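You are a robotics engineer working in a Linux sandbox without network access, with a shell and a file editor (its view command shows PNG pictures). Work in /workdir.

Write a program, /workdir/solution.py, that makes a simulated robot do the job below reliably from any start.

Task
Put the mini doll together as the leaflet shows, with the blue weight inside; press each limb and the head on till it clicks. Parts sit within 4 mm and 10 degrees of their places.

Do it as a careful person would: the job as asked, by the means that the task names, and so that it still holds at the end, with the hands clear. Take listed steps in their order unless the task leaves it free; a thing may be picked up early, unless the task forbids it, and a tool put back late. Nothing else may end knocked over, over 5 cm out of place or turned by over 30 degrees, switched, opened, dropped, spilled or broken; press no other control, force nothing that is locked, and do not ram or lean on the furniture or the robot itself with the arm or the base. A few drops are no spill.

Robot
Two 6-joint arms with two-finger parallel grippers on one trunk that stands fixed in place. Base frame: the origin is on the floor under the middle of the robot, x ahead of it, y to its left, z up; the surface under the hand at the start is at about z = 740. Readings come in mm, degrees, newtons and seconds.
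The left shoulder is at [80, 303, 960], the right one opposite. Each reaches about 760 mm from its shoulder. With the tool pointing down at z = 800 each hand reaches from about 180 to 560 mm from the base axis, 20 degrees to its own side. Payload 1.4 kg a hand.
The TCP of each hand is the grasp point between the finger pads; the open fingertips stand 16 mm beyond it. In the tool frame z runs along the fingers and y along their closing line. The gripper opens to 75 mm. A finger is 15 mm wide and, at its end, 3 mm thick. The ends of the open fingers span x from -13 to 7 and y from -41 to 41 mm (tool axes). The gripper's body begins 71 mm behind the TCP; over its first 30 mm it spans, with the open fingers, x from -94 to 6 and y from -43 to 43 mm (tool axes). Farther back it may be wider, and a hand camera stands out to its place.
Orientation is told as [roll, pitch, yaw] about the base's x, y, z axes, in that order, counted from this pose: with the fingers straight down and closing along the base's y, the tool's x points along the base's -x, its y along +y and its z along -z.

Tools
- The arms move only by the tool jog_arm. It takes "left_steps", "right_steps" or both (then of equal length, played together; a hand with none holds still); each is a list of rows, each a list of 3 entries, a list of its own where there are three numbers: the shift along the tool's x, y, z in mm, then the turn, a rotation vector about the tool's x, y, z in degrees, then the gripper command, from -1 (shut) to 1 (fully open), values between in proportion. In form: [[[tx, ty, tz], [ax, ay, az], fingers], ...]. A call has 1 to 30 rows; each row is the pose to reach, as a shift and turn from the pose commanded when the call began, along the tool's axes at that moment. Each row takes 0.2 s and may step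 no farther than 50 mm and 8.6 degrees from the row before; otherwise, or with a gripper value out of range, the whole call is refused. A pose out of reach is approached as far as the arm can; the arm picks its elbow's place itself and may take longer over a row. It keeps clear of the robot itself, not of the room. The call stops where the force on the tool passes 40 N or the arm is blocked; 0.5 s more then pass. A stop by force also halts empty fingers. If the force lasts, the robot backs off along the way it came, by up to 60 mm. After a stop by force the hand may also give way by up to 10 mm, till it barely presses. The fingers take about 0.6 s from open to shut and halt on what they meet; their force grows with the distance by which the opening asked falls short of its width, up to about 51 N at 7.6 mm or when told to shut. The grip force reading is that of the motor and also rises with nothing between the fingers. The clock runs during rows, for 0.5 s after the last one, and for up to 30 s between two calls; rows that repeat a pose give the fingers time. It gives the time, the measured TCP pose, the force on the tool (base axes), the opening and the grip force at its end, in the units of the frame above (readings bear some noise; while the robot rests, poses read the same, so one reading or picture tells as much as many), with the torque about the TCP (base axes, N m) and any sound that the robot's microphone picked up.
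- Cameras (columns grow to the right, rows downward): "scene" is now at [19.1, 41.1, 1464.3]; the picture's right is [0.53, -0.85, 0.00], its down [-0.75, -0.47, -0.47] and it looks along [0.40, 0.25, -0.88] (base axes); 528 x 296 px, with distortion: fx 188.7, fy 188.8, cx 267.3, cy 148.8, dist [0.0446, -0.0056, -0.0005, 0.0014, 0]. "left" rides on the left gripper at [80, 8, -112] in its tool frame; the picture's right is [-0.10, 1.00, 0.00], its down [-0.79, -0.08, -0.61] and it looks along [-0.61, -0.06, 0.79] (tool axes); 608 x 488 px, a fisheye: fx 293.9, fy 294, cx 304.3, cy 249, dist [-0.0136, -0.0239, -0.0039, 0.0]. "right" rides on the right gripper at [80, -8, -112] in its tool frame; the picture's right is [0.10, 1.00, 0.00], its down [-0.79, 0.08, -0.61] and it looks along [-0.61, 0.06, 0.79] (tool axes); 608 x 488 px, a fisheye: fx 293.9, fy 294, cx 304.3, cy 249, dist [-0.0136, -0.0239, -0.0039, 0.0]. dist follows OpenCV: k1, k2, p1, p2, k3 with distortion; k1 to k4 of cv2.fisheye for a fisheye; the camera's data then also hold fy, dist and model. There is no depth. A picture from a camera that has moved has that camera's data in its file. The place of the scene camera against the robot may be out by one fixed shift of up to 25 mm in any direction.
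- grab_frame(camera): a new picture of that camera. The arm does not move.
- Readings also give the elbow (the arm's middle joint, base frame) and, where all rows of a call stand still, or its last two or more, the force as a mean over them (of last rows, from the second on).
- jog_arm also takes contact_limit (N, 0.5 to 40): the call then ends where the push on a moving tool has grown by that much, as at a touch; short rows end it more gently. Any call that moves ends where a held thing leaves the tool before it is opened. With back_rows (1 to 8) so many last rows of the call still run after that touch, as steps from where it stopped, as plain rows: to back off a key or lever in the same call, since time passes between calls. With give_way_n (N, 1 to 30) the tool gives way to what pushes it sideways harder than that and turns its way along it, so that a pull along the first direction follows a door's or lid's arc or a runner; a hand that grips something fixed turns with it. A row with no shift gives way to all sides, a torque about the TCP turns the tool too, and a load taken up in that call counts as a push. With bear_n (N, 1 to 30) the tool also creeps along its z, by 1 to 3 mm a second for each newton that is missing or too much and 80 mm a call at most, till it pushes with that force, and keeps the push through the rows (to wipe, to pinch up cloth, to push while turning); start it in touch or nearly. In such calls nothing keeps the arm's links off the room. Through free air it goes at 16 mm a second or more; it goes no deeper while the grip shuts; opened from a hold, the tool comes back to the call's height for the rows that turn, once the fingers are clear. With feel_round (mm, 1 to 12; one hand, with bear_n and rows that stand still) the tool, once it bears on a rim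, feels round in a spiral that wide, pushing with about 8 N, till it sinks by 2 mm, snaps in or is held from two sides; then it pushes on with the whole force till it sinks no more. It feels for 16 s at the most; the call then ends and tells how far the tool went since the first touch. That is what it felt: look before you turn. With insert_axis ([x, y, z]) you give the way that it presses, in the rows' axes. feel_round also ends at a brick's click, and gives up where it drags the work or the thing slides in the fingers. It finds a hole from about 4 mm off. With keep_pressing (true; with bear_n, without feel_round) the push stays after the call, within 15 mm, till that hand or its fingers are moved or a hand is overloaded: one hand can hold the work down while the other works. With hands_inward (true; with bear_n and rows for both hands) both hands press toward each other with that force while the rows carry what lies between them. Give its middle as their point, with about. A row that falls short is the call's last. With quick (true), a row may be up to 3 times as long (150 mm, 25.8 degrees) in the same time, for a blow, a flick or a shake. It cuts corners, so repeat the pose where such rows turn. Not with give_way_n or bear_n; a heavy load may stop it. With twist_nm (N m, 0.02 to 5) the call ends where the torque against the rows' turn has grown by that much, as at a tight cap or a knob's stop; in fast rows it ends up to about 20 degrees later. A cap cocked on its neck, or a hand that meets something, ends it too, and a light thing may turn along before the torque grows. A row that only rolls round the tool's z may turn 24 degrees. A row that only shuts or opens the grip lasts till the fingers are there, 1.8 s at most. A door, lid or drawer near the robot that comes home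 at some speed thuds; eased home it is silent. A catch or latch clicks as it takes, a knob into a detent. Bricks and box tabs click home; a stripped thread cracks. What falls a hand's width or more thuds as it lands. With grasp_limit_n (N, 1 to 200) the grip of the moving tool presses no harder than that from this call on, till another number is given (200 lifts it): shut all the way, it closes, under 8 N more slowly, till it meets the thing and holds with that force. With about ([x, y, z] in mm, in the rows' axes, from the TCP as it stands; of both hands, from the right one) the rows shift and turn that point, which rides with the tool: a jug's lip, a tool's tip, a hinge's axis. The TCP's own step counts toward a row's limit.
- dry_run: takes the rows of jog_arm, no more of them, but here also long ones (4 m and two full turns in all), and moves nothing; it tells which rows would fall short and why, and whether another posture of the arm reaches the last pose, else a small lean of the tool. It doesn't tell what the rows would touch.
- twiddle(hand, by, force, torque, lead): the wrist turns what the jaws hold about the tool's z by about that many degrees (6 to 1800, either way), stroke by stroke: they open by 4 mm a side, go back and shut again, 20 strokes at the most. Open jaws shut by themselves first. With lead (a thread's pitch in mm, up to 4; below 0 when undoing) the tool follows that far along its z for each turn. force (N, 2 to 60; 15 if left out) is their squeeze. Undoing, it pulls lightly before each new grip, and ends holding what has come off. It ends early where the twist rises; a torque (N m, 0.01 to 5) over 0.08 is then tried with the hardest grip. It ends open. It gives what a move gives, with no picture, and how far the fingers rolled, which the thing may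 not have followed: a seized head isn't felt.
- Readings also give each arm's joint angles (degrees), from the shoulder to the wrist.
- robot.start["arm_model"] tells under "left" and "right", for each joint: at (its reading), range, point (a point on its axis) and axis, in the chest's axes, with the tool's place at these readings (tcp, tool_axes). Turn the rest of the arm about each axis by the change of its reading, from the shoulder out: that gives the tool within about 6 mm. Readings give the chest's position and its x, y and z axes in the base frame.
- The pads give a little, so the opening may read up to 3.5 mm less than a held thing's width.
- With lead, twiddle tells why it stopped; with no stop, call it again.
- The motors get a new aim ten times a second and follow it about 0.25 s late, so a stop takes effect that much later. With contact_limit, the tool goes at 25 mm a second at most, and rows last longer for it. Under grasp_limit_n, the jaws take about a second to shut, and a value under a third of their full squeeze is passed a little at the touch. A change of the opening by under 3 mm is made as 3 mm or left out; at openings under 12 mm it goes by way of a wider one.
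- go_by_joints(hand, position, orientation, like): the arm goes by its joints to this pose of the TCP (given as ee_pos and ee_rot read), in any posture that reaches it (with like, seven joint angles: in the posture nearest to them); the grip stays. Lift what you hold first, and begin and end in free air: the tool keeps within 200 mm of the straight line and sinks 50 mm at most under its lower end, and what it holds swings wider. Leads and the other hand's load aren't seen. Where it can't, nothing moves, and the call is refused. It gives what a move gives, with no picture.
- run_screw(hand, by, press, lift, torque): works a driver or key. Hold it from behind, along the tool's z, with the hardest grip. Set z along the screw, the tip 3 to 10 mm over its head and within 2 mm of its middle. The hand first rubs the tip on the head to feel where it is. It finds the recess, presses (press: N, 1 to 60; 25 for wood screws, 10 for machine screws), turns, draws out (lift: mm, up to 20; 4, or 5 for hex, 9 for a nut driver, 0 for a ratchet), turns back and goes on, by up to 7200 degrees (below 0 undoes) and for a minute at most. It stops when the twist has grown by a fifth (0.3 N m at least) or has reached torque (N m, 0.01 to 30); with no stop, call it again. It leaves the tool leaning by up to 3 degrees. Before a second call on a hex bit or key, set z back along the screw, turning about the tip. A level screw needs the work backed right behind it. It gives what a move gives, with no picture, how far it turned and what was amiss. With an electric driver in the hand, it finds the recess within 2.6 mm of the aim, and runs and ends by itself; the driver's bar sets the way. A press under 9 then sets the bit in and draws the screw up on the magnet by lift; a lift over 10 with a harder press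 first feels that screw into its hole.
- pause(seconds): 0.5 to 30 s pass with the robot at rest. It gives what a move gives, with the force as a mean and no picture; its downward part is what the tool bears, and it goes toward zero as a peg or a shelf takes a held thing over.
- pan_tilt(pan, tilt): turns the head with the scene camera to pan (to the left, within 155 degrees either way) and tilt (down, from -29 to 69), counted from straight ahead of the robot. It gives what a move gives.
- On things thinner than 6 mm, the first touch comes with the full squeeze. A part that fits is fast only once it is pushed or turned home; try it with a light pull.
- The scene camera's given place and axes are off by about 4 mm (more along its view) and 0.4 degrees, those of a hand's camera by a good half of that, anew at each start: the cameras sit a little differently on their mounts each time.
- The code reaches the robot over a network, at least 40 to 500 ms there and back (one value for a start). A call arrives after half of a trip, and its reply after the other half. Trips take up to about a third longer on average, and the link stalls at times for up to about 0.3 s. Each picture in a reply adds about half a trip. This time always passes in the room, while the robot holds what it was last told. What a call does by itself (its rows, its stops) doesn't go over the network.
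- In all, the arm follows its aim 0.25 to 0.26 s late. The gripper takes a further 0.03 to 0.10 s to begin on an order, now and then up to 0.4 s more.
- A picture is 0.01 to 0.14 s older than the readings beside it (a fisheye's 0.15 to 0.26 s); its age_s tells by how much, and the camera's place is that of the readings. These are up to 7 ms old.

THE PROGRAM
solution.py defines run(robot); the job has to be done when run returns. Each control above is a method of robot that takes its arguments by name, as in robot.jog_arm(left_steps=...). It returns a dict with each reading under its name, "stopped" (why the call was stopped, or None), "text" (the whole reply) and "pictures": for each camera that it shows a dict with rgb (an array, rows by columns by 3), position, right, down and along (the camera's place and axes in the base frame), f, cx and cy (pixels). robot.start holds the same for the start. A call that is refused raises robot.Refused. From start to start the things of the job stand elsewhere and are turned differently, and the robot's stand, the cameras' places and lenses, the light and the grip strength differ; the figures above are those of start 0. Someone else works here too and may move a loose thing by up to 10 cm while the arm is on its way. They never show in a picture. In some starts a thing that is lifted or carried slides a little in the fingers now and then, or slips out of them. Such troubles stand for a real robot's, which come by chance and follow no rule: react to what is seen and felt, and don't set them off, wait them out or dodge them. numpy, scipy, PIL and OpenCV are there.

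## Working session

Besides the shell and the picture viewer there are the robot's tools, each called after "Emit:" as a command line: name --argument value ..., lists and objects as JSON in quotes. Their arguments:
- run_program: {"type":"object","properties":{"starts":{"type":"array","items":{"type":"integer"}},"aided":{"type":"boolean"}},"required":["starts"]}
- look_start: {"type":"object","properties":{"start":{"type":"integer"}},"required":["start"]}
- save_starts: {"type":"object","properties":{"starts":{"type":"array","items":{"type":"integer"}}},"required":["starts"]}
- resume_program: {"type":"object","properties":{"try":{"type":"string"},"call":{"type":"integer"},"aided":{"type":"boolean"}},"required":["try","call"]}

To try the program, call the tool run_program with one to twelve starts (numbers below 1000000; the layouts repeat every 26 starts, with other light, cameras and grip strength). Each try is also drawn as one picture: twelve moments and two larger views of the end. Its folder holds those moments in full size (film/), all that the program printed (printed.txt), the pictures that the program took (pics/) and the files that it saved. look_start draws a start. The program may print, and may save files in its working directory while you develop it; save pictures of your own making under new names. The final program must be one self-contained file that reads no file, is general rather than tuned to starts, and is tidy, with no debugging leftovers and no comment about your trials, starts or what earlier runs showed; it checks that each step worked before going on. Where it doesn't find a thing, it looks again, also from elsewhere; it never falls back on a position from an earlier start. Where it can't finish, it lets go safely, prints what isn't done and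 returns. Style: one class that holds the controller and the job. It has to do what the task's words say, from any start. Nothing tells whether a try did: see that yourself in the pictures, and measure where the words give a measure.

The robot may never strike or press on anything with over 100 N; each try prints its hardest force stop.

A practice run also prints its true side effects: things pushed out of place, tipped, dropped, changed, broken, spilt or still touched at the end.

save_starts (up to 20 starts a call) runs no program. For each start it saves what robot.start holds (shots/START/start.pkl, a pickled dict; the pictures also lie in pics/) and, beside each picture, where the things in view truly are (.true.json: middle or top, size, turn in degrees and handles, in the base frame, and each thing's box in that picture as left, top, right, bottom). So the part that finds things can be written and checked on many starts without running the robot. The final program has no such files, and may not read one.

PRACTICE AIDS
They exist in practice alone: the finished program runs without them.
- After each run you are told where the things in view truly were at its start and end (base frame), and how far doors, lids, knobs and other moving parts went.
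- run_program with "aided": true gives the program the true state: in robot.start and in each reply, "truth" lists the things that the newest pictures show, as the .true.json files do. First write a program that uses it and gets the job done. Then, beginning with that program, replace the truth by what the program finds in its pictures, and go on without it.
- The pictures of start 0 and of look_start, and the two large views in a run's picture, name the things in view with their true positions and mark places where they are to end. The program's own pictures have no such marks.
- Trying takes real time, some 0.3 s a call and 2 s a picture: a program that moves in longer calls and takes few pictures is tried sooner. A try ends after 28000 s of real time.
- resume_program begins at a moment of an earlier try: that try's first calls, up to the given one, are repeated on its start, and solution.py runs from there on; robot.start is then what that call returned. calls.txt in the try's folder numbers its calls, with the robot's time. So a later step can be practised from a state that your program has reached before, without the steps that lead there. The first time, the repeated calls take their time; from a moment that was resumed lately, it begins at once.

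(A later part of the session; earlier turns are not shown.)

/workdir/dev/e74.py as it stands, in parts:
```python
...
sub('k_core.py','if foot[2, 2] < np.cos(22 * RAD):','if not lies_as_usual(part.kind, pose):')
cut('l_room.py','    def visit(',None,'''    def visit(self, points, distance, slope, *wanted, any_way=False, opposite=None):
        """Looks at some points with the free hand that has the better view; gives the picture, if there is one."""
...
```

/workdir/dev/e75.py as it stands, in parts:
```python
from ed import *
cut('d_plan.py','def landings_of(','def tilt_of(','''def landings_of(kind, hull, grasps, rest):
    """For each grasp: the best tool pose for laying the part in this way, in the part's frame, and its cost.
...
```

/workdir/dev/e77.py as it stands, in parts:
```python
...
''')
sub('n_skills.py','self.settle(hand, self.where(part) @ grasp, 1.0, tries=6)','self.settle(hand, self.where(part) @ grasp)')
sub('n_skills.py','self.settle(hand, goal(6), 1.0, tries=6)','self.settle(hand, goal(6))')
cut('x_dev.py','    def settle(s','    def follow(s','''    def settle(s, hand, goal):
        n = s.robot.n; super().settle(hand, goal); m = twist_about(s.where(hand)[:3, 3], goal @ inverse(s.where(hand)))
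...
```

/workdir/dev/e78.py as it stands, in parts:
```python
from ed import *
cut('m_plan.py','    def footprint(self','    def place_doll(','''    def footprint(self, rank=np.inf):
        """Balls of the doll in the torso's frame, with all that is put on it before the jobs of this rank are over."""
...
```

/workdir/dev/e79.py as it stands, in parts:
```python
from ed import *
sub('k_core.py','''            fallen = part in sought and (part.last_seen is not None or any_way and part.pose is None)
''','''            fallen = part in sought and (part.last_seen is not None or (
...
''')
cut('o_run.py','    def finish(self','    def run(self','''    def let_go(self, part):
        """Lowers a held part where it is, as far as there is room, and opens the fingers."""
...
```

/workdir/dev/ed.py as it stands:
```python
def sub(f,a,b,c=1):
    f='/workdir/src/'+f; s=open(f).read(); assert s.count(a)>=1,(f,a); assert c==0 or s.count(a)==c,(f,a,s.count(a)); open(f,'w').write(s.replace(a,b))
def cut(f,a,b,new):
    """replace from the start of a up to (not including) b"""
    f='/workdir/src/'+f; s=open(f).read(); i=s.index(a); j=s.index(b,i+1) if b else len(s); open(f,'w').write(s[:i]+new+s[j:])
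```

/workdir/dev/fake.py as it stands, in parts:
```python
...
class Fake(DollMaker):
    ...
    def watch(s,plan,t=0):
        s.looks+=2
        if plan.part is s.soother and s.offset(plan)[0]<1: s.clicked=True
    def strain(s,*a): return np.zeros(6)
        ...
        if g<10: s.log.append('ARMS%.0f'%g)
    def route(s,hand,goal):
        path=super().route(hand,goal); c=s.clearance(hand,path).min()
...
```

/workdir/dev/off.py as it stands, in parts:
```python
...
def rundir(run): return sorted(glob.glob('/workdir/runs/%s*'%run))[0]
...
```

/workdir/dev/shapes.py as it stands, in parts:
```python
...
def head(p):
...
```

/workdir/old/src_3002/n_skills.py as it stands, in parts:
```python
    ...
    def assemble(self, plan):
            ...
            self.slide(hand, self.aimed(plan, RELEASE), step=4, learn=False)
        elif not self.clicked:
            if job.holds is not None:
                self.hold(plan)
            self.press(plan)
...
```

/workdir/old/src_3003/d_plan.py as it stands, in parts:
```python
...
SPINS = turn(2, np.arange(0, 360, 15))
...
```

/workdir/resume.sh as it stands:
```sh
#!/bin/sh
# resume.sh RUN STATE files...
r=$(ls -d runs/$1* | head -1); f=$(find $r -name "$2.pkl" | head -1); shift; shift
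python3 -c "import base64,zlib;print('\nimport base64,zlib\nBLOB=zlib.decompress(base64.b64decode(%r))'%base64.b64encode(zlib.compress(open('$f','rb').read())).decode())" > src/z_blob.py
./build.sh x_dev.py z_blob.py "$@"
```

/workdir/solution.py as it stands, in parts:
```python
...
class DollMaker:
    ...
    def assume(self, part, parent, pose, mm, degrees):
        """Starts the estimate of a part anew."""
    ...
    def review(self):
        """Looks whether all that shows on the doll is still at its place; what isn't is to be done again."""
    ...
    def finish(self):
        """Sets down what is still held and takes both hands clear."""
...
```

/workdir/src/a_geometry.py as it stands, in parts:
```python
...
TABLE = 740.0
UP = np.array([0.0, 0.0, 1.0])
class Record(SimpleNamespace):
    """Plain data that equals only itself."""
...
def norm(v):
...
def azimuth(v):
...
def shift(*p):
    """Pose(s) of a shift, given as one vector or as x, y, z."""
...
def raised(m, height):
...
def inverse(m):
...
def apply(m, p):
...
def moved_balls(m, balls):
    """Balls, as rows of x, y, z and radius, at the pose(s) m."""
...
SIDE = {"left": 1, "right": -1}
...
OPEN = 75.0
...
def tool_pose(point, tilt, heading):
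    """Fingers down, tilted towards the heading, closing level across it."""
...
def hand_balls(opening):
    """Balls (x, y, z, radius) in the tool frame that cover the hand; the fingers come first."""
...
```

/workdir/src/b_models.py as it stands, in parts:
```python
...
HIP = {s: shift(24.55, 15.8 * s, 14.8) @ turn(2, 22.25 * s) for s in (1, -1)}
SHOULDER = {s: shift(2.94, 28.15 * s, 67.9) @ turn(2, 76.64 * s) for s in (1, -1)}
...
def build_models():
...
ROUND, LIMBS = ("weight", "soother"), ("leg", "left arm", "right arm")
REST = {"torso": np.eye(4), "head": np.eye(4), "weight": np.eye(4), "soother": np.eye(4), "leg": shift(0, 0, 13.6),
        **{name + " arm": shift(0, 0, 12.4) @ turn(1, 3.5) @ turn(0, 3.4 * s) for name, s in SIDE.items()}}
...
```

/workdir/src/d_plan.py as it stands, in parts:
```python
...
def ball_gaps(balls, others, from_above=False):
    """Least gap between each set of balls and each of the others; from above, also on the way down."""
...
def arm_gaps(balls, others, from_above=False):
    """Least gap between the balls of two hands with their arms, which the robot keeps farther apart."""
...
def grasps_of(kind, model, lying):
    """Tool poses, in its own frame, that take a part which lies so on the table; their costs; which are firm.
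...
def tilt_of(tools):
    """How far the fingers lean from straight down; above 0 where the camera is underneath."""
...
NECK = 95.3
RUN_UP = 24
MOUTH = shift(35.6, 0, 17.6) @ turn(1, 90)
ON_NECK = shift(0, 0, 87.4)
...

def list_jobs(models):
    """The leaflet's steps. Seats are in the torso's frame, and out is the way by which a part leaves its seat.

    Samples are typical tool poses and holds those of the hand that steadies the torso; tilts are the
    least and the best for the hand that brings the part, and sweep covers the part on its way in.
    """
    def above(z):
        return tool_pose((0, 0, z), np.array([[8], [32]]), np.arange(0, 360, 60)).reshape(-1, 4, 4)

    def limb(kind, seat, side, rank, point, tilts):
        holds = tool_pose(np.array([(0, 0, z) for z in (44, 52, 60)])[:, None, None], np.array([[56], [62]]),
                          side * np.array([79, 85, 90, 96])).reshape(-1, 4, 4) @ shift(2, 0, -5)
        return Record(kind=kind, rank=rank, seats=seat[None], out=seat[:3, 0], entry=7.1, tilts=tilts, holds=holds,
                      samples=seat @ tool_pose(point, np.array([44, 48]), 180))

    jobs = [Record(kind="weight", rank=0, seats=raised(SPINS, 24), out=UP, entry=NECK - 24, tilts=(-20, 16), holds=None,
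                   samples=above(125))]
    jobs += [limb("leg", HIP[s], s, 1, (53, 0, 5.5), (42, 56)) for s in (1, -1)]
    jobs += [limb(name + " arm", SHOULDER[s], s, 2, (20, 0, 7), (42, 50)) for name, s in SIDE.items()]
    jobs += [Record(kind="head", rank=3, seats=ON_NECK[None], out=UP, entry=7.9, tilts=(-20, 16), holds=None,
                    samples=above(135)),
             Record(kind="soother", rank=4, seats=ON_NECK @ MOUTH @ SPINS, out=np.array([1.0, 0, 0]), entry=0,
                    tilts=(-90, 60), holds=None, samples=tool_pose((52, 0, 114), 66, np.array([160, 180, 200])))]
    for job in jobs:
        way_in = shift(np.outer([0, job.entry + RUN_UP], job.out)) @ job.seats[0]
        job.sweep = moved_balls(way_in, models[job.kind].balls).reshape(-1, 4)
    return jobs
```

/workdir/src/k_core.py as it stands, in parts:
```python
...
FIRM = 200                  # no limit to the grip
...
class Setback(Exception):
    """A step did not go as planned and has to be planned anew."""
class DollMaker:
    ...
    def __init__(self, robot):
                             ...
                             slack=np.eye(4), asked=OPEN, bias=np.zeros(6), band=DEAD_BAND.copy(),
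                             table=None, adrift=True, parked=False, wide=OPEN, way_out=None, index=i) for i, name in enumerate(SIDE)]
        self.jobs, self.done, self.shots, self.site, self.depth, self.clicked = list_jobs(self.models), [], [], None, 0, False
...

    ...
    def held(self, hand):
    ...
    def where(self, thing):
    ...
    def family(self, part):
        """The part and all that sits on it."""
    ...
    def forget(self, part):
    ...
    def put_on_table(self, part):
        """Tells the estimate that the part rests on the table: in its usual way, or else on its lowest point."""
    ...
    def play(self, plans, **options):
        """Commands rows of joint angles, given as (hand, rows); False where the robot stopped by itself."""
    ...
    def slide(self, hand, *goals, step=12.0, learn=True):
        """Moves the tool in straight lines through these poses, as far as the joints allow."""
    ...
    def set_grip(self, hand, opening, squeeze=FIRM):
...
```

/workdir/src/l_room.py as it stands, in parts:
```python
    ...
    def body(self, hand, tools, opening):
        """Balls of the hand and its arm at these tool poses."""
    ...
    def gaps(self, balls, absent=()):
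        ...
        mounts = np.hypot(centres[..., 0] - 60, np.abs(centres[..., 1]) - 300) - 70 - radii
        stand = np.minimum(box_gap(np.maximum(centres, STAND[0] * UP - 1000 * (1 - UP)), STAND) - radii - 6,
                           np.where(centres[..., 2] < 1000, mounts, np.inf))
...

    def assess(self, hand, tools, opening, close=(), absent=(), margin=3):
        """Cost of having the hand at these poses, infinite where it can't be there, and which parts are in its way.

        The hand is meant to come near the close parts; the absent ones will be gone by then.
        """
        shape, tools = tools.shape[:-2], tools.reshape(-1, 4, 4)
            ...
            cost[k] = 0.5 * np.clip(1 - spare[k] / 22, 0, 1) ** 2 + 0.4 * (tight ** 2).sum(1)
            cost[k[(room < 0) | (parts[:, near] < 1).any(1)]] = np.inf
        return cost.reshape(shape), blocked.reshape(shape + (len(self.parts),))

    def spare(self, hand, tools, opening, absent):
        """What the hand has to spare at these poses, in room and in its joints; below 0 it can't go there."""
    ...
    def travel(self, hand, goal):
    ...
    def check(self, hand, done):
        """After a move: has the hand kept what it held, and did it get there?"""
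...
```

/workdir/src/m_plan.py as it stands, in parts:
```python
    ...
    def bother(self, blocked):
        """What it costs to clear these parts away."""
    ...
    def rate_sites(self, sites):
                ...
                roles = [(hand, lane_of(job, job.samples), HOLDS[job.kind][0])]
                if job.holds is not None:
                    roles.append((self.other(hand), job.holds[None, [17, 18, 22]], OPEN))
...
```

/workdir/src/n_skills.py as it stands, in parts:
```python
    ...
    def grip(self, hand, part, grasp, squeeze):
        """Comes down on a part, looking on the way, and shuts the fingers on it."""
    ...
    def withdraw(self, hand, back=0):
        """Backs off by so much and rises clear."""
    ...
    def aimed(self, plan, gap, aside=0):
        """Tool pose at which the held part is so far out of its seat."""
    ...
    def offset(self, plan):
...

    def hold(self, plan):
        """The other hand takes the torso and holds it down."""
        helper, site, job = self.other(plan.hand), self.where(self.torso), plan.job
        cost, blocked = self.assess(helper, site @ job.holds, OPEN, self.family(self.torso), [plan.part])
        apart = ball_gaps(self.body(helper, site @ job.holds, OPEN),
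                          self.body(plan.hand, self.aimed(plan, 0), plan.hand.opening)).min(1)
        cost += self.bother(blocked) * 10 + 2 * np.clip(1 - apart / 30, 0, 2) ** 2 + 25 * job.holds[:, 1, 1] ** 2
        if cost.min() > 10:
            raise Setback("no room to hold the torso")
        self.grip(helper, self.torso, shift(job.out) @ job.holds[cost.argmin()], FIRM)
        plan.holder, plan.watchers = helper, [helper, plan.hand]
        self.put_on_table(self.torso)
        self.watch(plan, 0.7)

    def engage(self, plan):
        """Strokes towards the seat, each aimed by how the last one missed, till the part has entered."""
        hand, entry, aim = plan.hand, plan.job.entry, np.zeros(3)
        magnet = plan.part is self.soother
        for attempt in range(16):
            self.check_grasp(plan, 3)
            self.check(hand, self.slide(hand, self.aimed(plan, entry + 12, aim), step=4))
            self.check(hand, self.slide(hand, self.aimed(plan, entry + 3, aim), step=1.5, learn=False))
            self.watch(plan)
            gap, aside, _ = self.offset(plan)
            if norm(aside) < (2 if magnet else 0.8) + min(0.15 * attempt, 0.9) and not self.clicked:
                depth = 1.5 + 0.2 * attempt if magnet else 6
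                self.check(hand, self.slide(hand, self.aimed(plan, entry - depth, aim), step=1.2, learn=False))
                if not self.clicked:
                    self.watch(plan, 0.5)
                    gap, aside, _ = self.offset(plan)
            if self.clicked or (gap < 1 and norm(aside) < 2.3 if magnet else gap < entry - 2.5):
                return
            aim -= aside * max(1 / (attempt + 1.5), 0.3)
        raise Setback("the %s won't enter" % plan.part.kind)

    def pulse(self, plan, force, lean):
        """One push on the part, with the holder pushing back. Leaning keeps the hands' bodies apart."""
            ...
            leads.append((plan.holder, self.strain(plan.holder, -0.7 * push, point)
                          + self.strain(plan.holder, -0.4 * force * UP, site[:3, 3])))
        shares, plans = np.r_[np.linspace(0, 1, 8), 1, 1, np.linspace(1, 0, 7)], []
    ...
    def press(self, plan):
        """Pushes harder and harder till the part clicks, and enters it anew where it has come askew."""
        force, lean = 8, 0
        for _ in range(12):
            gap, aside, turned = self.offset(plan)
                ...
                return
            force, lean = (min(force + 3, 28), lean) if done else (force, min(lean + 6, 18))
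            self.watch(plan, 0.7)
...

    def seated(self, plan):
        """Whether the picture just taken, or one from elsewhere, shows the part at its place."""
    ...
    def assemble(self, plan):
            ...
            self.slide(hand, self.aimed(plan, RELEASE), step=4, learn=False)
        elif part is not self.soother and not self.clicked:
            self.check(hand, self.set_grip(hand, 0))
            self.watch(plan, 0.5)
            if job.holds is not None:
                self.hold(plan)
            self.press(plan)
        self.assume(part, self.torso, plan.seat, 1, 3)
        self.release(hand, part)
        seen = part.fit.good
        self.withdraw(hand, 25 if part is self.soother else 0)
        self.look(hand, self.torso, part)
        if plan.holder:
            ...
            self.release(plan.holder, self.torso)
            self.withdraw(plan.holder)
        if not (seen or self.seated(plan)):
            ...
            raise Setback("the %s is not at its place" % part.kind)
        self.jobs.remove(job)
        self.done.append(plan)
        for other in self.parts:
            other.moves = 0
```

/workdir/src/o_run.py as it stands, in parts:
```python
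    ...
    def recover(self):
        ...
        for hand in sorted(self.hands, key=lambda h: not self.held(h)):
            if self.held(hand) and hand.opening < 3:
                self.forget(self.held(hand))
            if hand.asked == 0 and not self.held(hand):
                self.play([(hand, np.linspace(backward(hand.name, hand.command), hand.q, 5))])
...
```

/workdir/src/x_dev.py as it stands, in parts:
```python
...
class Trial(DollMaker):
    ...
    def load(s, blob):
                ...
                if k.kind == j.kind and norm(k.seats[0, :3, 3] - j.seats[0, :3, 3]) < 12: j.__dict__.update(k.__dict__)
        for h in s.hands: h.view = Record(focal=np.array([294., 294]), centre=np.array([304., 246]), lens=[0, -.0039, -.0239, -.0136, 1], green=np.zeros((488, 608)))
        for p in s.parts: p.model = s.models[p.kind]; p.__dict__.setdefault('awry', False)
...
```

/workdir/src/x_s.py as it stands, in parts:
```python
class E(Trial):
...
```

```bash
cd /workdir/dev; export OMP_NUM_THREADS=1 OPENBLAS_NUM_THREADS=1; cp -r ../src ../old/src_3008; cat > e80.py <<'E'
from ed import *
# jobs
cut('d_plan.py','def list_jobs(models):',None,'''def list_jobs(models):
    """The leaflet's steps. Seats are in the torso's frame, and out is the way by which a part leaves its seat.

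    A part enters so far before its seat, with so much play. Samples are typical tool poses; tilts are the least and
    the best for the hand that brings the part, and sweep covers the part on its way in. Holds are the tool poses of a
    hand that steadies the doll, with their costs.
    """
    def above(z):
        return tool_pose((0, 0, z), np.array([[8], [32]]), np.arange(0, 360, 60)).reshape(-1, 4, 4)

    def limb(kind, seat, side, rank, point, tilts):
        holds = tool_pose(np.array([(0, 0, z) for z in (44, 52, 60)])[:, None, None], np.array([[56], [62]]),
                          side * np.array([79, 85, 90, 96])).reshape(-1, 4, 4) @ shift(2, 0, -5)
        return Record(kind=kind, rank=rank, seats=seat[None], out=seat[:3, 0], entry=7.1, play=0.8, tilts=tilts,
                      holds=holds, hold_costs=25 * holds[:, 1, 1] ** 2,
                      samples=seat @ tool_pose(point, np.array([44, 48]), 180))

    by_head = grasps_of("head", models["head"], raised(REST["head"], TABLE))
    jobs = [Record(kind="weight", rank=0, seats=raised(SPINS, 24), out=UP, entry=NECK - 24, play=0.8, tilts=(-20, 16),
                   samples=above(125))]
    jobs += [limb("leg", HIP[s], s, 1, (53, 0, 5.5), (42, 56)) for s in (1, -1)]
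    jobs += [limb(name + " arm", SHOULDER[s], s, 2, (20, 0, 7), (42, 50)) for name, s in SIDE.items()]
    jobs += [Record(kind="head", rank=3, seats=ON_NECK[None], out=UP, entry=7.9, play=0.8, tilts=(-20, 16),
                    samples=above(135)),
             Record(kind="soother", rank=4, seats=ON_NECK @ MOUTH @ SPINS, out=np.array([1.0, 0, 0]), entry=4, play=1.6,
                    tilts=(-90, 60), holds=ON_NECK @ by_head.tools, hold_costs=by_head.cost,
                    samples=tool_pose((52, 0, 114), 66, np.array([160, 180, 200])))]
    for job in jobs:
        way_in = shift(np.outer([0, job.entry + RUN_UP], job.out)) @ job.seats[0]
        job.sweep = moved_balls(way_in, models[job.kind].balls).reshape(-1, 4)
    return jobs
''')
sub('m_plan.py','if job.holds is not None:','if job.kind in LIMBS:',2)
# margins to the stand, failures
sub('l_room.py','STAND) - radii - 6,','STAND) - radii - 19,')
sub('l_room.py','''            cost[k[(room < 0) | (parts[:, near] < 1).any(1)]] = np.inf
''','''            cost[k[(room < 0) | (parts[:, near] < 1).any(1)]] = np.inf
        for failure in hand.failures:
            cost += 0.6 * ((norm(tools[:, :2, 3] - failure[:2, 3]) < 45) & (tools[:, :3, 2] @ failure[:3, 2] > 0.9))
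''')
sub('l_room.py','''        The hand is meant to come near the close parts; the absent ones will be gone by then.
''','''        The hand is meant to come near the close parts; the absent ones will be gone by then. Poses like those
        at which it has had a setback cost more.
''')
sub('k_core.py','''table=None, adrift=True, parked=False, wide=OPEN, way_out=None, index=i) for i, name in enumerate(SIDE)]''',
'''table=None, adrift=True, parked=False, wide=OPEN, way_out=None, failures=[], index=i)
                      for i, name in enumerate(SIDE)]''')
sub('o_run.py','''            if self.held(hand) and hand.opening < 3:
                self.forget(self.held(hand))
''','''            hand.failures.append(self.where(hand))
            if self.held(hand) and hand.opening < 3:
                self.forget(self.held(hand))
''')
cut('n_skills.py','    def hold(self, plan):','    def pulse(self','''    def hold(self, plan):
        """The other hand takes the doll and holds it down."""
        helper, site, job = self.other(plan.hand), self.where(self.torso), plan.job
        cost, blocked = self.assess(helper, site @ job.holds, OPEN, self.family(self.torso), [plan.part])
        apart = ball_gaps(self.body(helper, site @ job.holds, OPEN),
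                          self.body(plan.hand, self.aimed(plan, 0), plan.hand.opening)).min(1)
        cost += self.bother(blocked) * 10 + 2 * np.clip(1 - apart / 30, 0, 2) ** 2 + job.hold_costs
        if cost.min() > 10:
            raise Setback("no room to hold the doll")
        self.grip(helper, self.torso, shift(job.out) @ job.holds[cost.argmin()], FIRM if job.kind in LIMBS else 20)
        plan.holder, plan.watchers = helper, [helper, plan.hand]
        self.put_on_table(self.torso)
        self.watch(plan, 0.7)

    def engage(self, plan):
        """Strokes towards the seat, each aimed by how the last one missed, till the part has entered."""
        hand, entry, aim, touched = plan.hand, plan.job.entry, np.zeros(3), 0
        for attempt in range(16):
            self.check_grasp(plan, 3)
            self.check(hand, self.slide(hand, self.aimed(plan, entry + 12, aim), step=4))
            self.check(hand, self.slide(hand, self.aimed(plan, entry + 3, aim), step=1.5, learn=False))
            self.watch(plan, touched)
            gap, aside, _ = self.offset(plan)
            touched = 0.5 * (norm(aside) < plan.job.play + min(0.15 * attempt, 0.9) and not self.clicked)
            if touched:
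                self.check(hand, self.slide(hand, self.aimed(plan, entry - 6, aim), step=1.2, learn=False))
            if touched and not self.clicked:
                self.watch(plan, touched)
                gap, aside, _ = self.offset(plan)
            if self.clicked or (gap < entry - 2.5 and (plan.part is not self.soother or norm(aside) < 2.3)):
                return
            aim -= aside * max(1 / (attempt + 1.5), 0.3)
        raise Setback("the %s won't enter" % plan.part.kind)

''')
sub('n_skills.py','''        force, lean = 8, 0
''','''        lean, (force, most) = 0, (3, 12) if plan.part is self.soother else (8, 28)
''')
sub('n_skills.py','min(force + 3, 28)','min(force + 3, most)')
sub('n_skills.py','''    def seated(self, plan):''','''    def make_fast(self, plan):
        """Brings a part that has entered to click. For the soother the doll's own weight mostly gives hold enough."""
        hand, light = plan.hand, plan.part is self.soother
        if light:
            self.check(hand, self.slide(hand, self.aimed(plan, -4), step=1, learn=False))
            if self.clicked:
                return
            self.check(hand, self.slide(hand, self.aimed(plan, RUN_UP), step=4))
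        self.check(hand, self.set_grip(hand, 0, 10 if light else FIRM))
        self.watch(plan, 1.5 if light else 0.5)
        if plan.part is not self.head:
            self.hold(plan)
        self.press(plan)

    def seated(self, plan):''')
sub('n_skills.py','''        elif part is not self.soother and not self.clicked:
            self.check(hand, self.set_grip(hand, 0))
            self.watch(plan, 0.5)
            if job.holds is not None:
                self.hold(plan)
            self.press(plan)
''','''        elif not self.clicked:
            self.make_fast(plan)
''')
sub('n_skills.py','''            other.moves = 0
''','''            other.moves = 0
        for other in self.hands:
            other.failures = []
''')
sub('x_dev.py',"for h in s.hands: h.view = Record(","for h in s.hands: h.__dict__.setdefault('failures', []); h.view = Record(")
E
python3 e80.py; sed -i "s/if plan.part is s.soother and s.offset(plan)\[0\]<1: s.clicked=True/if plan.part is s.soother and s.offset(plan)[0]<1 and (plan.holder or not os.environ.get('HOLD')): s.clicked=True/" fake.py
cat >> fake.py <<'E'
E
python3 - <<'E'
s=open('/workdir/dev/fake.py').read()
s=s.replace("    def route(s,hand,goal):","""    def hold(s,plan):
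        super().hold(plan)
        if plan.part is s.soother:
            t=inverse(s.where(s.torso))@s.where(plan.holder)
            s.log.append('HOLD(tilt%d head%d apart%.0f)'%(tilt_of(t),azimuth(t[:3,1])-90,ball_gaps(s.body(plan.holder,s.where(plan.holder),56),s.body(plan.hand,s.aimed(plan,0),10)).min()))
    def route(s,hand,goal):""")
open('/workdir/dev/fake.py','w').write(s)
E
HOLD=1 timeout 560 python3 fake.py 2>&1 | cut -c1-420
```

```text
 1  33s moves 4 left 0 | L:torso(8)>476,134,-171 L:weight(16)*16 R:leg(48)*47 R:leg(32)>639,-32,179 L:leg(48)*47 L:rarm(48)*44 R:larm(24)>529,30,-100 R:larm(48)*44 L:soother(40)>508,-33,73 R:head(40)*39 R:soother(-24)*65 HOLD(tilt16 head-224 apart12)*66
 0  34s moves 3 left 0 | R:torso(24)>457,-137,-171 L:weight(40)*40 L:leg(48)*47 L:leg(24)>415,251,-111 R:leg(48)*48 L:rarm(48)*44 L:larm(32)>393,121,-118 R:larm(48)*44 L:head(40)*40 L:soother(-24)*66 HOLD(tilt15 head-225 apart12)*66 CLOSE-27[l 1/29 room33 head66 arms20]
 2  28s moves 5 left 0 | L:torso(24)>520,106,167 L:weight(40)*39 L:leg(48)*48 R:soother(24)>416,22,62 R:leg(48)*48 R:larm(24)>565,-51,-139 R:larm(48)*44 L:rarm(32)>607,206,118 L:rarm(48)*44 R:head(24)>440,-96,79 L:head(24)*24 L:soother(-24)*65 HOLD(tilt52 head-90 apart12)*66
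 3  38s moves 4 left 0 | L:torso(24)>448,135,-175 L:weight(16)*15 L:leg(0)>354,155,-126 R:leg(48)*47 L:leg(24)>287,-138,34 L:leg(44)*43 CLOSE2[r 5/8 room34 weight39 arms12] R:larm(48)*44 L:rarm(24)>380,-27,166 L:rarm(48)*44 R:head(40)*39 R:soother(-24)*65 HOLD(tilt0 head-135 apart16)*66
 4  23s moves 2 left 0 | L:torso(32)>459,-122,-165 L:weight(40)*40 L:leg(48)*48 R:leg(48)*48 L:rarm(48)*44 L:larm(32)>457,33,168 R:larm(48)*43 L:head(40)*40 L:soother(-32)*57 HOLD(tilt8 head-150 apart12)*57 CLOSE-25[l 0/30 room57 head48 arms10]
 5  30s moves 4 left 1 | L:torso(24)>469,66,171 L:weight(16)*16 R:leg(48)*48 L:leg(48)*48 L:rarm(48)*44 R:larm(48)>559,-7,-93 R:larm(48)*44 R:head(56)>377,233,66 R:soother(40)>567,-159,79 L:head(16)*15 R:soother(-24)*65 HOLD(tilt16 head-224 apart12)*66 SETBACK no free way for the right hand
 6  40s moves 4 left 0 | R:torso(24)>469,-41,-164 L:weight(32)*31 R:leg(48)*47 R:head(24)>452,-192,109 L:leg(24)>358,6,114 CLOSE0[l 0/9 room-0 torso108 arms334] L:leg(48)*48 L:rarm(48)*44 R:head(24)>449,-216,105 R:larm(48)*44 R:head(16)*15 L:soother(-24)*65 HOLD(tilt15 head-135 apart12)*66 CLOSE-33[l 0/28 room57 head49 arms16]
 7  32s moves 5 left 0 | L:torso(24)>524,67,-176 L:weight(60)>585,139,-54 L:weight(24)*23 R:leg(48)*48 L:leg(48)*48 R:larm(48)>635,-152,-136 R:larm(48)*44 L:rarm(32)>644,205,131 L:rarm(48)*44 R:soother(32)>542,-147,-12 R:head(44)*43 R:soother(-24)*65 HOLD(tilt23 head-224 apart9)*66 ARMS7 CLOSE-6[r 0/31 room103 head52 arms13]
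 8  28s moves 4 left 0 | L:torso(24)>474,187,178 L:weight(16)*15 R:leg(48)*48 L:torso(32)>495,-43,-174 L:leg(48)*47 L:larm(40)>637,0,-127 R:larm(48)*44 L:rarm(24)>594,110,144 L:rarm(48)*44 R:head(32)*31 R:soother(-24)*66 HOLD(tilt40 head89 apart12)*65
 9  26s moves 4 left 0 | R:torso(40)>537,50,169 L:weight(32)*31 L:leg(48)*47 R:head(24)>554,-310,-157 R:leg(48)*47 L:rarm(48)*44 R:larm(32)>624,-40,-119 R:larm(48)*44 L:soother(44)>554,299,102 R:head(40)*40 L:soother(-24)*66 HOLD(tilt47 head-90 apart12)*66
10  27s moves 3 left 0 | R:torso(40)>487,103,-177 L:weight(16)*16 R:leg(48)*47 L:leg(48)*48 R:larm(48)*44 L:rarm(32)>653,324,153 L:rarm(48)*44 R:soother(32)>545,-137,-59 L:head(44)*43 R:soother(-24)*65 HOLD(tilt15 head-224 apart12)*65
11  21s moves 2 left 0 | L:torso(24)>498,30,163 L:weight(24)*24 R:leg(48)*48 L:leg(48)*48 L:rarm(48)*44 L:larm(44)>413,-65,-78 R:larm(48)*43 R:head(32)*31 L:soother(-24)*66 HOLD(tilt60 head-59 apart14)*66
13  24s moves 5 left 0 | L:torso(32)>530,-30,-174 R:weight(52)*52 R:leg(48)*48 L:leg(48)*48 R:larm(32)>663,-154,-127 R:larm(48)*44 L:rarm(32)>612,93,117 L:rarm(48)*44 R:head(44)>637,-286,-151 R:soother(48)>513,-260,56 R:head(32)*31 R:soother(-24)*65 HOLD(tilt48 head-269 apart12)*65
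12  34s moves 4 left 0 | L:torso(24)>469,134,-164 L:weight(24)*24 R:leg(44)*43 CLOSE2[l 9/11 room97 weight39 arms12] L:leg(24)>389,217,109 L:leg(48)*48 L:rarm(24)>546,211,121 L:rarm(48)*44 L:larm(32)>430,-54,-92 R:larm(48)*44 L:head(24)*24 L:soother(-24)*66 HOLD(tilt48 head-105 apart9)*65 CLOSE-2[l 0/18 room68 head69 arms7]
14  26s moves 6 left 0 | R:torso(24)>514,-179,-174 L:weight(64)>493,-74,0 R:weight(16)*15 L:leg(48)*47 R:leg(48)*48 R:larm(48)>650,-66,-119 R:larm(48)*44 L:rarm(32)>597,162,111 L:rarm(48)*44 L:head(24)>488,0,-148 R:soother(44)>460,-316,-55 R:head(16)*15 R:soother(-24)*65 HOLD(tilt56 head-254 apart10)*66 CLOSE-4[r 0/21 room94 head49 arms6]
15  29s moves 5 left 0 | L:torso(-8)>529,58,-172 L:weight(52)*51 L:leg(48)*47 L:leg(40)>577,-55,173 R:leg(48)*48 R:larm(44)>548,-35,-112 R:larm(48)*44 L:rarm(16)>557,273,96 L:rarm(48)*44 R:soother(40)>503,-130,42 R:head(40)*40 R:soother(-24)*65 HOLD(tilt24 head-224 apart9)*65 ARMS7 CLOSE-6[r 0/31 room112 head44 arms10]
17  14s moves 3 left 0 | L:torso(16)>459,42,172 L:weight(56)*55 R:leg(48)*48 L:leg(48)*47 L:rarm(48)*44 R:larm(40)>540,-67,-119 R:larm(48)*44 L:soother(52)>569,215,22 R:head(24)*23 L:soother(-24)*65 HOLD(tilt60 head-59 apart14)*66
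16  25s moves 3 left 0 | L:torso(24)>485,163,176 L:weight(16)*15 R:leg(48)*48 L:leg(48)*48 L:rarm(48) CLOSE2[l 11/13 room2 right arm69 arms519] CLOSE2[l 0/9 room2 torso63 arms518]*44 L:larm(48)>427,-31,-124 R:larm(48)*44 R:head(24)>413,-78,33 L:head(16)*16 R:soother(-24)*66 HOLD(tilt16 head-225 apart13)*65 CLOSE-14[r 1/28 room55 head69 arms31]
19  26s moves 4 left 0 | L:torso(24)>495,126,-176 L:weight(16)*15 L:leg(48)*48 L:leg(24)>471,292,-123 R:leg(48)*48 R:larm(32)>555,-15,-119 R:larm(48)*44 L:rarm(8)>555,188,94 L:rarm(48)*44 R:head(44)*44 L:soother(-24)*66 HOLD(tilt56 head-90 apart12)*66
18  29s moves 5 left 1 | R:torso(32)>481,91,179 L:weight(24)*24 L:leg(48)*47 R:leg(48)*47 R:larm(44)>479,-27,-113 R:larm(48)*44 L:rarm(24)>598,246,121 L:rarm(48)*44 R:head(24)>450,-93,168 R:soother(40)>504,-182,8 L:head(24)*23 R:soother(-24)*65 HOLD(tilt16 head-135 apart12)*66 SETBACK no free way for the right hand
20  25s moves 2 left 0 | L:torso(24)>453,204,178 L:weight(16)*15 R:leg(48)*47 L:leg(44)*44 R:larm(48)*44 L:rarm(48)*44 L:head(32)>502,27,-104 L:head(16)*16 R:soother(-24)*65 HOLD(tilt0 head-135 apart16)*65 CLOSE-23[r 1/29 room31 head69 arms18]
21  26s moves 4 left 0 | L:torso(24)>532,127,172 L:weight(24)*23 L:leg(48)*48 R:leg(48)*48 R:larm(48)>646,-46,-130 R:larm(48)*44 L:rarm(40)>603,278,122 L:rarm(48)*44 R:soother(48)>497,-4,-10 R:head(48)*48 L:soother(-24)*66 HOLD(tilt60 head-90 apart12)*66
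22  32s moves 4 left 0 | R:torso(24)>474,-119,179 L:weight(40)*40 L:leg(48)*47 R:leg(48)*48 L:rarm(48)*44 R:larm(32)>595,-140,-103 R:larm(48)*43 L:head(24)>470,26,-101 L:soother(40)>531,120,68 R:head(16)*16 L:soother(-24)*66 HOLD(tilt16 head-135 apart12)*66
23  36s moves 4 left 0 | L:torso(24)>466,17,-157 L:weight(-16) CLOSE-4[l 0/44 room0 right arm129 arms543]*-15 R:leg(48)*48 L:leg(16)>302,384,-104 L:leg(48)*48 L:larm(40) CLOSE0[l 13/14 room0 left arm69 arms529]>282,269,-77 CLOSE0[l 0/10 room0 right arm50 arms529] R:larm(48)*44 L:rarm(8)>280,469,-90 L:rarm(48)*44 L:head(24)*24 L:soother(-24)*66 HOLD(tilt24 head-135 apart9)*65 ARMS7 CLOSE-40[l 0/29 room62 head49 arms10
24  24s moves 2 left 1 | L:torso(16)>496,139,179 L:weight(16)*16 L:leg(48)*48 R:leg(48)*48 L:rarm(48)*44 R:larm(48)*44 L:soother(44)>452,-17,-56 L:head(24)*23 R:soother(-24)*66 HOLD(tilt16 head-224 apart12)*66 SETBACK no free way for the right hand
25  20s moves 2 left 1 | R:torso(16)>492,-139,-177 L:weight(44)*43 R:leg(48)*48 L:leg(48)*48 L:rarm(48)*44 R:larm(32)>595,0,-104 R:larm(48)*44 R:head(40)*40 L:soother(-24)*66 HOLD(tilt16 head-135 apart13)*66 SETBACK no free way for the left hand
```

```bash
cd /workdir/dev; export OMP_NUM_THREADS=1 OPENBLAS_NUM_THREADS=1; grep -c make_fast ../src/n_skills.py; cat > e81.py <<'E'
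from ed import *
cut('d_plan.py','def list_jobs(models):',None,'''def list_jobs(models):
    """The leaflet's steps. Seats are in the torso's frame, and out is the way by which a part leaves its seat.

    A part enters so far before its seat, with so much play. Samples are typical tool poses and holds those of the
    hand that steadies the torso; tilts are the least and the best for the hand that brings the part, and sweep
    covers the part on its way in.
    """
    def above(z):
        return tool_pose((0, 0, z), np.array([[8], [32]]), np.arange(0, 360, 60)).reshape(-1, 4, 4)

    def holds(side):
        return tool_pose(np.array([(0, 0, z) for z in (44, 52, 60)])[:, None, None], np.array([[56], [62]]),
                         side * np.array([79, 85, 90, 96])).reshape(-1, 4, 4) @ shift(2, 0, -5)

    def limb(kind, seat, side, rank, point, tilts):
        return Record(kind=kind, rank=rank, seats=seat[None], out=seat[:3, 0], entry=7.1, play=0.8, tilts=tilts,
                      holds=holds(side), samples=seat @ tool_pose(point, np.array([44, 48]), 180))

    jobs = [Record(kind="weight", rank=0, seats=raised(SPINS, 24), out=UP, entry=NECK - 24, play=0.8, tilts=(-20, 16),
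                   samples=above(125))]
    jobs += [limb("leg", HIP[s], s, 1, (53, 0, 5.5), (42, 56)) for s in (1, -1)]
    jobs += [limb(name + " arm", SHOULDER[s], s, 2, (20, 0, 7), (42, 50)) for name, s in SIDE.items()]
    jobs += [Record(kind="head", rank=3, seats=ON_NECK[None], out=UP, entry=7.9, play=0.8, tilts=(-20, 16),
                    samples=above(135)),
             Record(kind="soother", rank=4, seats=ON_NECK @ MOUTH @ SPINS, out=np.array([1.0, 0, 0]), entry=4, play=1.6,
                    tilts=(-90, 60), holds=np.vstack([holds(1), holds(-1)]),
                    samples=tool_pose((52, 0, 114), 66, np.array([160, 180, 200])))]
    for job in jobs:
        way_in = shift(np.outer([0, job.entry + RUN_UP], job.out)) @ job.seats[0]
        job.sweep = moved_balls(way_in, models[job.kind].balls).reshape(-1, 4)
    return jobs
''')
sub('n_skills.py','+ job.hold_costs','+ 25 * job.holds[:, 1, 1] ** 2')
sub('n_skills.py','FIRM if job.kind in LIMBS else 20)','FIRM)')
sub('n_skills.py','takes the doll and holds it down','takes the torso and holds it down')
sub('n_skills.py','no room to hold the doll','no room to hold the torso')
E
python3 e81.py; HOLD=1 timeout 570 python3 fake.py 2>&1 | sed 's/.*moves \([0-9]*\) left \([0-9]*\).*\([LR]:soother([-0-9]*)\*.*\)/\1 \2 \3/' | cut -c1-200
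```

```text
2
3 1 L:soother(-24)*66 SETBACK no room to hold the torso
4 1 R:soother(-24)*65 SETBACK no room to hold the torso
5 1 L:soother(-24)*65 SETBACK no room to hold the torso
4 1 R:soother(-24)*65 SETBACK no room to hold the torso
2 1 L:soother(-32)*57 SETBACK no room to hold the torso
4 1 R:soother(-24)*65 SETBACK no room to hold the torso
4 1 L:soother(-24)*65 SETBACK no room to hold the torso
5 1 R:soother(-24)*65 SETBACK no room to hold the torso
4 1 R:soother(-24)*66 SETBACK no room to hold the torso
4 1 L:soother(-24)*66 SETBACK no room to hold the torso
3 1 R:soother(-24)*65 SETBACK no room to hold the torso
2 1 L:soother(-24)*66 SETBACK no room to hold the torso
5 1 R:soother(-24)*65 SETBACK no room to hold the torso
4 1 L:soother(-24)*66 SETBACK no room to hold the torso
6 1 R:soother(-24)*65 SETBACK no room to hold the torso
5 1 R:soother(-24)*65 SETBACK no room to hold the torso
3 1 R:soother(-24)*66 SETBACK no room to hold the torso
3 1 L:soother(-24)*65 SETBACK no room to hold the torso
4 1 L:soother(-24)*66 SETBACK no room to hold the torso
5 1 R:soother(-24)*65 SETBACK no room to hold the torso
2 1 R:soother(-24)*65 SETBACK no room to hold the torso
4 1 L:soother(-24)*66 SETBACK no room to hold the torso
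4 1 L:soother(-24)*66 SETBACK no room to hold the torso
4 1 L:soother(-24)*66 SETBACK no room to hold the torso
2 1 R:soother(-24)*66 SETBACK no room to hold the torso
2 1 L:soother(-24)*66 SETBACK no room to hold the torso
```

```bash
cd /workdir/dev; export OMP_NUM_THREADS=1 OPENBLAS_NUM_THREADS=1; cat > e82.py <<'E'
from ed import *
cut('d_plan.py','    def holds(side):','    jobs = [Record(kind="weight"','''    def sideways(points, tilts, side):
        headings = side * np.array([79, 85, 90, 96])
        return tool_pose(np.array(points)[:, None, None], np.array(tilts)[:, None], headings).reshape(-1, 4, 4)

    def limb(kind, seat, side, rank, point, tilts):
        holds = sideways([(0, 0, z) for z in (44, 52, 60)], (56, 62), side) @ shift(2, 0, -5)
        return Record(kind=kind, rank=rank, seats=seat[None], out=seat[:3, 0], entry=7.1, play=0.8, tilts=tilts,
                      holds=holds, samples=seat @ tool_pose(point, np.array([44, 48]), 180))

    behind_head = np.vstack([sideways([(-35, 0, 118)], (24, 40, 56), s) @ shift(2, 43 * s, -8) for s in (1, -1)])
''')
sub('d_plan.py','''tilts=(-90, 60), holds=np.vstack([holds(1), holds(-1)]),
                    samples=''','''tilts=(-90, 60), holds=behind_head, samples=''')
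sub('d_plan.py','hand that steadies the torso;','hand that steadies the doll;')
cut('n_skills.py','    def hold(self, plan):','    def engage(self','''    def hold(self, plan):
        """The other hand takes the torso and holds it down; for the soother, it puts a finger behind the head."""
        helper, site, job = self.other(plan.hand), self.where(self.torso), plan.job
        cost, blocked = self.assess(helper, site @ job.holds, OPEN, self.family(self.torso), [plan.part])
        apart = ball_gaps(self.body(helper, site @ job.holds, OPEN),
                          self.body(plan.hand, self.aimed(plan, 0), plan.hand.opening)).min(1)
        cost += self.bother(blocked) * 10 + 2 * np.clip(1 - apart / 30, 0, 2) ** 2 + 25 * job.holds[:, 1, 1] ** 2
        if cost.min() > 10:
            raise Setback("no room to hold the doll")
        pose, plan.holder, plan.watchers = shift(job.out) @ job.holds[cost.argmin()], helper, [helper, plan.hand]
        if job.kind in LIMBS:
            self.grip(helper, self.torso, pose, FIRM)
            self.put_on_table(self.torso)
        else:
            helper.asked = OPEN
            self.travel(helper, site @ shift(-RUN_UP * job.out) @ pose)
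            self.watch(plan)
            self.check(helper, self.slide(helper, self.where(self.torso) @ pose, step=3))
        self.watch(plan, 0.7)

''')
sub('n_skills.py','''self.strain(plan.holder, -0.4 * force * UP, site[:3, 3])))''','''self.strain(plan.holder, -0.4 * force * UP * (plan.job.kind in LIMBS), site[:3, 3])))''')
sub('n_skills.py','''        seen = part.fit.good
        self.withdraw(hand, 25 if part is self.soother else 0)
''','''        seen, back = part.fit.good, 25 * (part is self.soother)
        self.withdraw(hand, back)
''')
sub('n_skills.py','self.withdraw(plan.holder)','self.withdraw(plan.holder, back)')
E
python3 e82.py; cat > v2.py <<'E'
from off import *
M=build_models(); j=list_jobs(M)[-1]
b=moved_balls(shift(j.out)@j.holds,hand_balls(OPEN)); hb=moved_balls(ON_NECK,M['head'].balls)
print(ball_gaps(b,hb,True).min(1).round(1))
cl=apply(ON_NECK,M['head'].cloud); cl=np.c_[cl,np.zeros(len(cl))]
print(ball_gaps(b,cl).min(1).round(1))
E
python3 v2.py; HOLD=1 timeout 560 python3 fake.py 2>&1 | sed 's/.*moves \([0-9]*\) left \([0-9]*\).*\([LR]:soother([-0-9]*)\*.*\)/\1 \2 \3/' | cut -c1-200
```

```text
[1.5 1.6 1.7 1.7 2.  1.9 1.7 1.5 2.5 2.2 1.8 1.4 1.5 1.6 1.7 1.7 2.  1.9 1.7 1.5 2.5 2.2 1.8 1.4]
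[2.7 2.8 2.9 2.9 3.2 3.1 2.9 2.7 3.7 3.2 2.9 2.4 2.8 2.9 2.9 2.9 3.2 3.  2.9 2.6 3.7 3.3 2.9 2.4]
3 0 L:soother(-24)*66 CLOSE1[r 9/12 room106 head25 arms51] HOLD(tilt40 head-95 apart70)*66 CLOSE-18[l 0/18 room40 head49 arms31]
4 0 R:soother(-24)*65 CLOSE-4[l 6/8 room-4 head25 arms121] HOLD(tilt55 head89 apart85)*66
5 1 L:soother(-24)*65 SETBACK no room to hold the doll
4 1 R:soother(-24)*65 SETBACK no room to hold the doll
2 1 L:soother(-32)*57 SETBACK no room to hold the doll
4 0 R:soother(-24)*65 HOLD(tilt55 head-264 apart82)*65
4 1 L:soother(-24)*65 SETBACK no room to hold the doll
5 1 R:soother(-24)*65 SETBACK no room to hold the doll
4 0 R:soother(-24)*66 HOLD(tilt55 head-264 apart82)*66
4 1 L:soother(-24)*66 SETBACK no room to hold the doll
3 0 R:soother(-24)*65 HOLD(tilt55 head89 apart85)*66
2 0 L:soother(-24)*66 HOLD(tilt55 head-89 apart85)*66
5 1 R:soother(-24)*65 SETBACK no room to hold the doll
4 1 L:soother(-24)*66 SETBACK no room to hold the doll
6 1 R:soother(-24)*65 SETBACK no room to hold the doll
5 0 R:soother(-24)*65 HOLD(tilt55 head-264 apart82)*65
3 0 L:soother(-24)*65 HOLD(tilt55 head-89 apart85)*66
3 0 R:soother(-24)*66 HOLD(tilt56 head-263 apart82)*66 CLOSE-8[r 0/17 room65 head49 arms42]
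4 1 L:soother(-24)*66 SETBACK no room to hold the doll
5 0 R:soother(-24)*65 HOLD(tilt56 head-269 apart85)*66
2 0 R:soother(-24)*65 CLOSE-15[l 7/9 room94 head25 arms35] HOLD(tilt24 head-264 apart53)*65 CLOSE-38[r 0/18 room33 head49 arms12]
4 1 L:soother(-24)*66 SETBACK no room to hold the doll
4 0 L:soother(-24)*66 HOLD(tilt55 head-89 apart85)*66
4 1 L:soother(-24)*66 SETBACK no room to hold the doll
2 0 R:soother(-24)*66 HOLD(tilt55 head-264 apart82)*66
2 0 L:soother(-24)*66 HOLD(tilt56 head-96 apart82)*66
```

```bash
cd /workdir/dev; export OMP_NUM_THREADS=1 OPENBLAS_NUM_THREADS=1; cat > e83.py <<'E'
from ed import *
cut('d_plan.py','    def sideways(','    jobs = [Record(kind="weight"','''    def around(points, tilts, headings):
        return tool_pose(np.array(points)[:, None, None], np.array(tilts)[:, None], headings).reshape(-1, 4, 4)

    def limb(kind, seat, side, rank, point, tilts):
        holds = around([(0, 0, z) for z in (44, 52, 60)], (56, 62), side * np.array([79, 85, 90, 96])) @ shift(2, 0, -5)
        return Record(kind=kind, rank=rank, seats=seat[None], out=seat[:3, 0], entry=7.1, play=0.8, tilts=tilts,
                      holds=holds, samples=seat @ tool_pose(point, np.array([44, 48]), 180))

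    fingertips = around([(-38, 0, 120), (-35, 0, 137)], range(-16, 57, 12), np.arange(0, 360, 15))
    behind_head = np.vstack([fingertips @ shift(-2, y, -7) for y in (-39.5, 39.5)])
''')
cut('d_plan.py','    def above(z):','    def around(','')
sub('d_plan.py','samples=above(125)','samples=around([(0, 0, 125)], (8, 32), np.arange(0, 360, 60))')
sub('d_plan.py','samples=above(135)','samples=around([(0, 0, 135)], (8, 32), np.arange(0, 360, 60))')
cut('n_skills.py','        apart = ball_gaps(self.body(helper','    def engage(self','''        apart = arm_gaps(self.body(helper, site @ job.holds, OPEN),
                         self.body(plan.hand, self.aimed(plan, 0), plan.hand.opening))
        cost += 10 * self.bother(blocked)
        if job.kind in LIMBS:
            cost += 2 * np.clip(1 - apart / 30, 0, 2) ** 2 + 25 * job.holds[:, 1, 1] ** 2
        else:
            cost += 4 * np.clip(1 - apart / 60, 0, 2) ** 2
        if cost.min() > 10:
            raise Setback("no room to hold the doll")
        pose, plan.holder, plan.watchers = shift(job.out) @ job.holds[cost.argmin()], helper, [helper, plan.hand]
        if job.kind in LIMBS:
            self.grip(helper, self.torso, pose, FIRM)
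            self.put_on_table(self.torso)
        else:
            helper.asked = OPEN
            self.travel(helper, raised(site @ pose, 50))
            self.watch(plan)
            self.check(helper, self.slide(helper, *raised(self.where(self.torso) @ pose, np.array([50, 0])), step=4))
        self.watch(plan, 0.7)

''')
sub('n_skills.py','''        seen, back = part.fit.good, 25 * (part is self.soother)
        self.withdraw(hand, back)
''','''        seen = part.fit.good
        self.withdraw(hand, 25 if part is self.soother else 0)
''')
sub('n_skills.py','self.withdraw(plan.holder, back)','self.withdraw(plan.holder)')
E
python3 e83.py; HOLD=1 timeout 560 python3 fake.py 2>&1 | sed 's/.*moves \([0-9]*\) left \([0-9]*\).*\([LR]:soother([-0-9]*)\*.*\)/\1 \2 \3/' | cut -c1-200
```

```text
3 0 L:soother(-24)*66 HOLD(tilt55 head-104 apart81)*66
4 0 R:soother(-24)*65 HOLD(tilt56 head89 apart87)*66
5 0 L:soother(-24)*65 HOLD(tilt56 head-105 apart81)*65
4 0 R:soother(-24)*65 HOLD(tilt56 head-240 apart69)*65
2 0 L:soother(-32)*57 HOLD(tilt43 head-104 apart75)*58
4 0 R:soother(-24)*65 HOLD(tilt43 head-255 apart82)*65
4 0 L:soother(-24)*65 HOLD(tilt56 head-105 apart81)*65
5 0 R:soother(-24)*65 HOLD(tilt55 head-255 apart81)*66
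4 0 R:soother(-24)*66 HOLD(tilt55 head-255 apart81)*66
4 0 L:soother(-24)*66 HOLD(tilt55 head-105 apart81)*66
3 0 R:soother(-24)*65 HOLD(tilt56 head-269 apart87)*66
2 0 L:soother(-24)*66 HOLD(tilt55 head-89 apart87)*66
5 0 R:soother(-24)*65 HOLD(tilt55 head-255 apart81)*66
4 0 L:soother(-24)*66 HOLD(tilt55 head-105 apart5)*66 ARMS-6 CLOSE-21[l 0/29 room57 head49 arms-12]
6 1 R:soother(-24)*65 SETBACK no room to hold the doll
5 0 R:soother(-24)*65 HOLD(tilt55 head-255 apart81)*65
3 0 R:soother(-24)*66 HOLD(tilt55 head-254 apart81)*66
3 0 L:soother(-24)*65 HOLD(tilt55 head-89 apart87)*66
4 0 L:soother(-24)*66 HOLD(tilt56 head-120 apart69)*66
5 0 R:soother(-24)*65 HOLD(tilt44 head-254 apart82)*66
2 0 R:soother(-24)*65 HOLD(tilt56 head-239 apart69)*65
4 0 L:soother(-24)*66 HOLD(tilt56 head-105 apart5)*66 ARMS-6 CLOSE-21[l 0/21 room114 head49 arms-11]
4 0 L:soother(-24)*66 HOLD(tilt55 head-89 apart87)*66
4 0 L:soother(-24)*66 HOLD(tilt56 head-120 apart69)*66
2 0 R:soother(-24)*66 HOLD(tilt43 head-255 apart82)*66
2 0 L:soother(-24)*66 HOLD(tilt43 head-104 apart82)*66
```

```bash
cd /workdir/dev; export OMP_NUM_THREADS=1 OPENBLAS_NUM_THREADS=1; cat > e84.py <<'E'
from ed import *
cut('d_plan.py','    fingertips = around(','    jobs = [Record(kind="weight"','''    behind_head = np.vstack([around([(-38, 0, 120), (-35, 0, 137)], (32, 44, 56), s * np.array([90, 105, 120, 135]))
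                             @ shift(-2, 39.5 * s, -7) for s in (1, -1)])
''')
sub('n_skills.py','''        cost += 10 * self.bother(blocked)
        if job.kind in LIMBS:
            cost += 2 * np.clip(1 - apart / 30, 0, 2) ** 2 + 25 * job.holds[:, 1, 1] ** 2
        else:
            cost += 4 * np.clip(1 - apart / 60, 0, 2) ** 2
''','''        cost += 10 * self.bother(blocked) + 2 * np.clip(1 - apart / 30, 0, 2) ** 2
        cost += (25 if job.kind in LIMBS else 1) * job.holds[:, 1, 1] ** 2
''')
sub('n_skills.py','''            self.make_fast(plan)
        self.assume(''','''            self.make_fast(plan)
        self.leave(plan)

    def leave(self, plan):
        """Lets go of the part and the doll; the job is done if the part stays at its place."""
        hand, part = plan.hand, plan.part
        self.assume(''')
sub('n_skills.py','self.jobs.remove(job)','self.jobs.remove(plan.job)')
E
python3 e84.py; cat > merge.py <<'E'
"""merge.py RUN Pstate picstate: a picture state with the room of an earlier full state"""
from off import *
d=rundir(sys.argv[1])+'/dbg/'
full=pickle.loads(pickle.loads(open(d+sys.argv[2]+'.pkl','rb').read())[1]); n,st=pickle.loads(open(d+sys.argv[3]+'.pkl','rb').read())
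st=pickle.loads(st); st['room']=full['room']; open(d+'M'+sys.argv[3]+'.pkl','wb').write(pickle.dumps((n,pickle.dumps(st))))
E
ls ../runs/049_start118/dbg | grep P06; python3 merge.py 049_start118 P0681 0724
cat > ../src/x_e.py <<'E'


def run(robot):
    s = E(robot); p = s.setup(); s.tr('start'); h = p.hand
    s.slide(h, s.aimed(p, RUN_UP), step=4); s.set_grip(h, 0, 10); s.watch(p, 1.5); s.tr('back')
    s.hold(p); s.tr('held')
    e = s.engage
    def shallow(plan):
        s.slide(h, s.aimed(p, 10), step=4); s.slide(h, s.aimed(p, 4), step=1.5, learn=False); s.watch(p); s.slide(h, s.aimed(p, 1.5), step=1.5, learn=False); s.watch(p, .5); s.tr('engaged')
    s.engage = shallow
    s.press(p); s.tr('pressed')
    s.leave(p); s.tr('left'); s.review(); s.finish()
E
cd ..; ./resume.sh 049_start118 M0724 x_s.py x_e.py; python3 -m py_compile solution.py
```

```text
P0600.pkl
P0634.pkl
P0681.pkl
```

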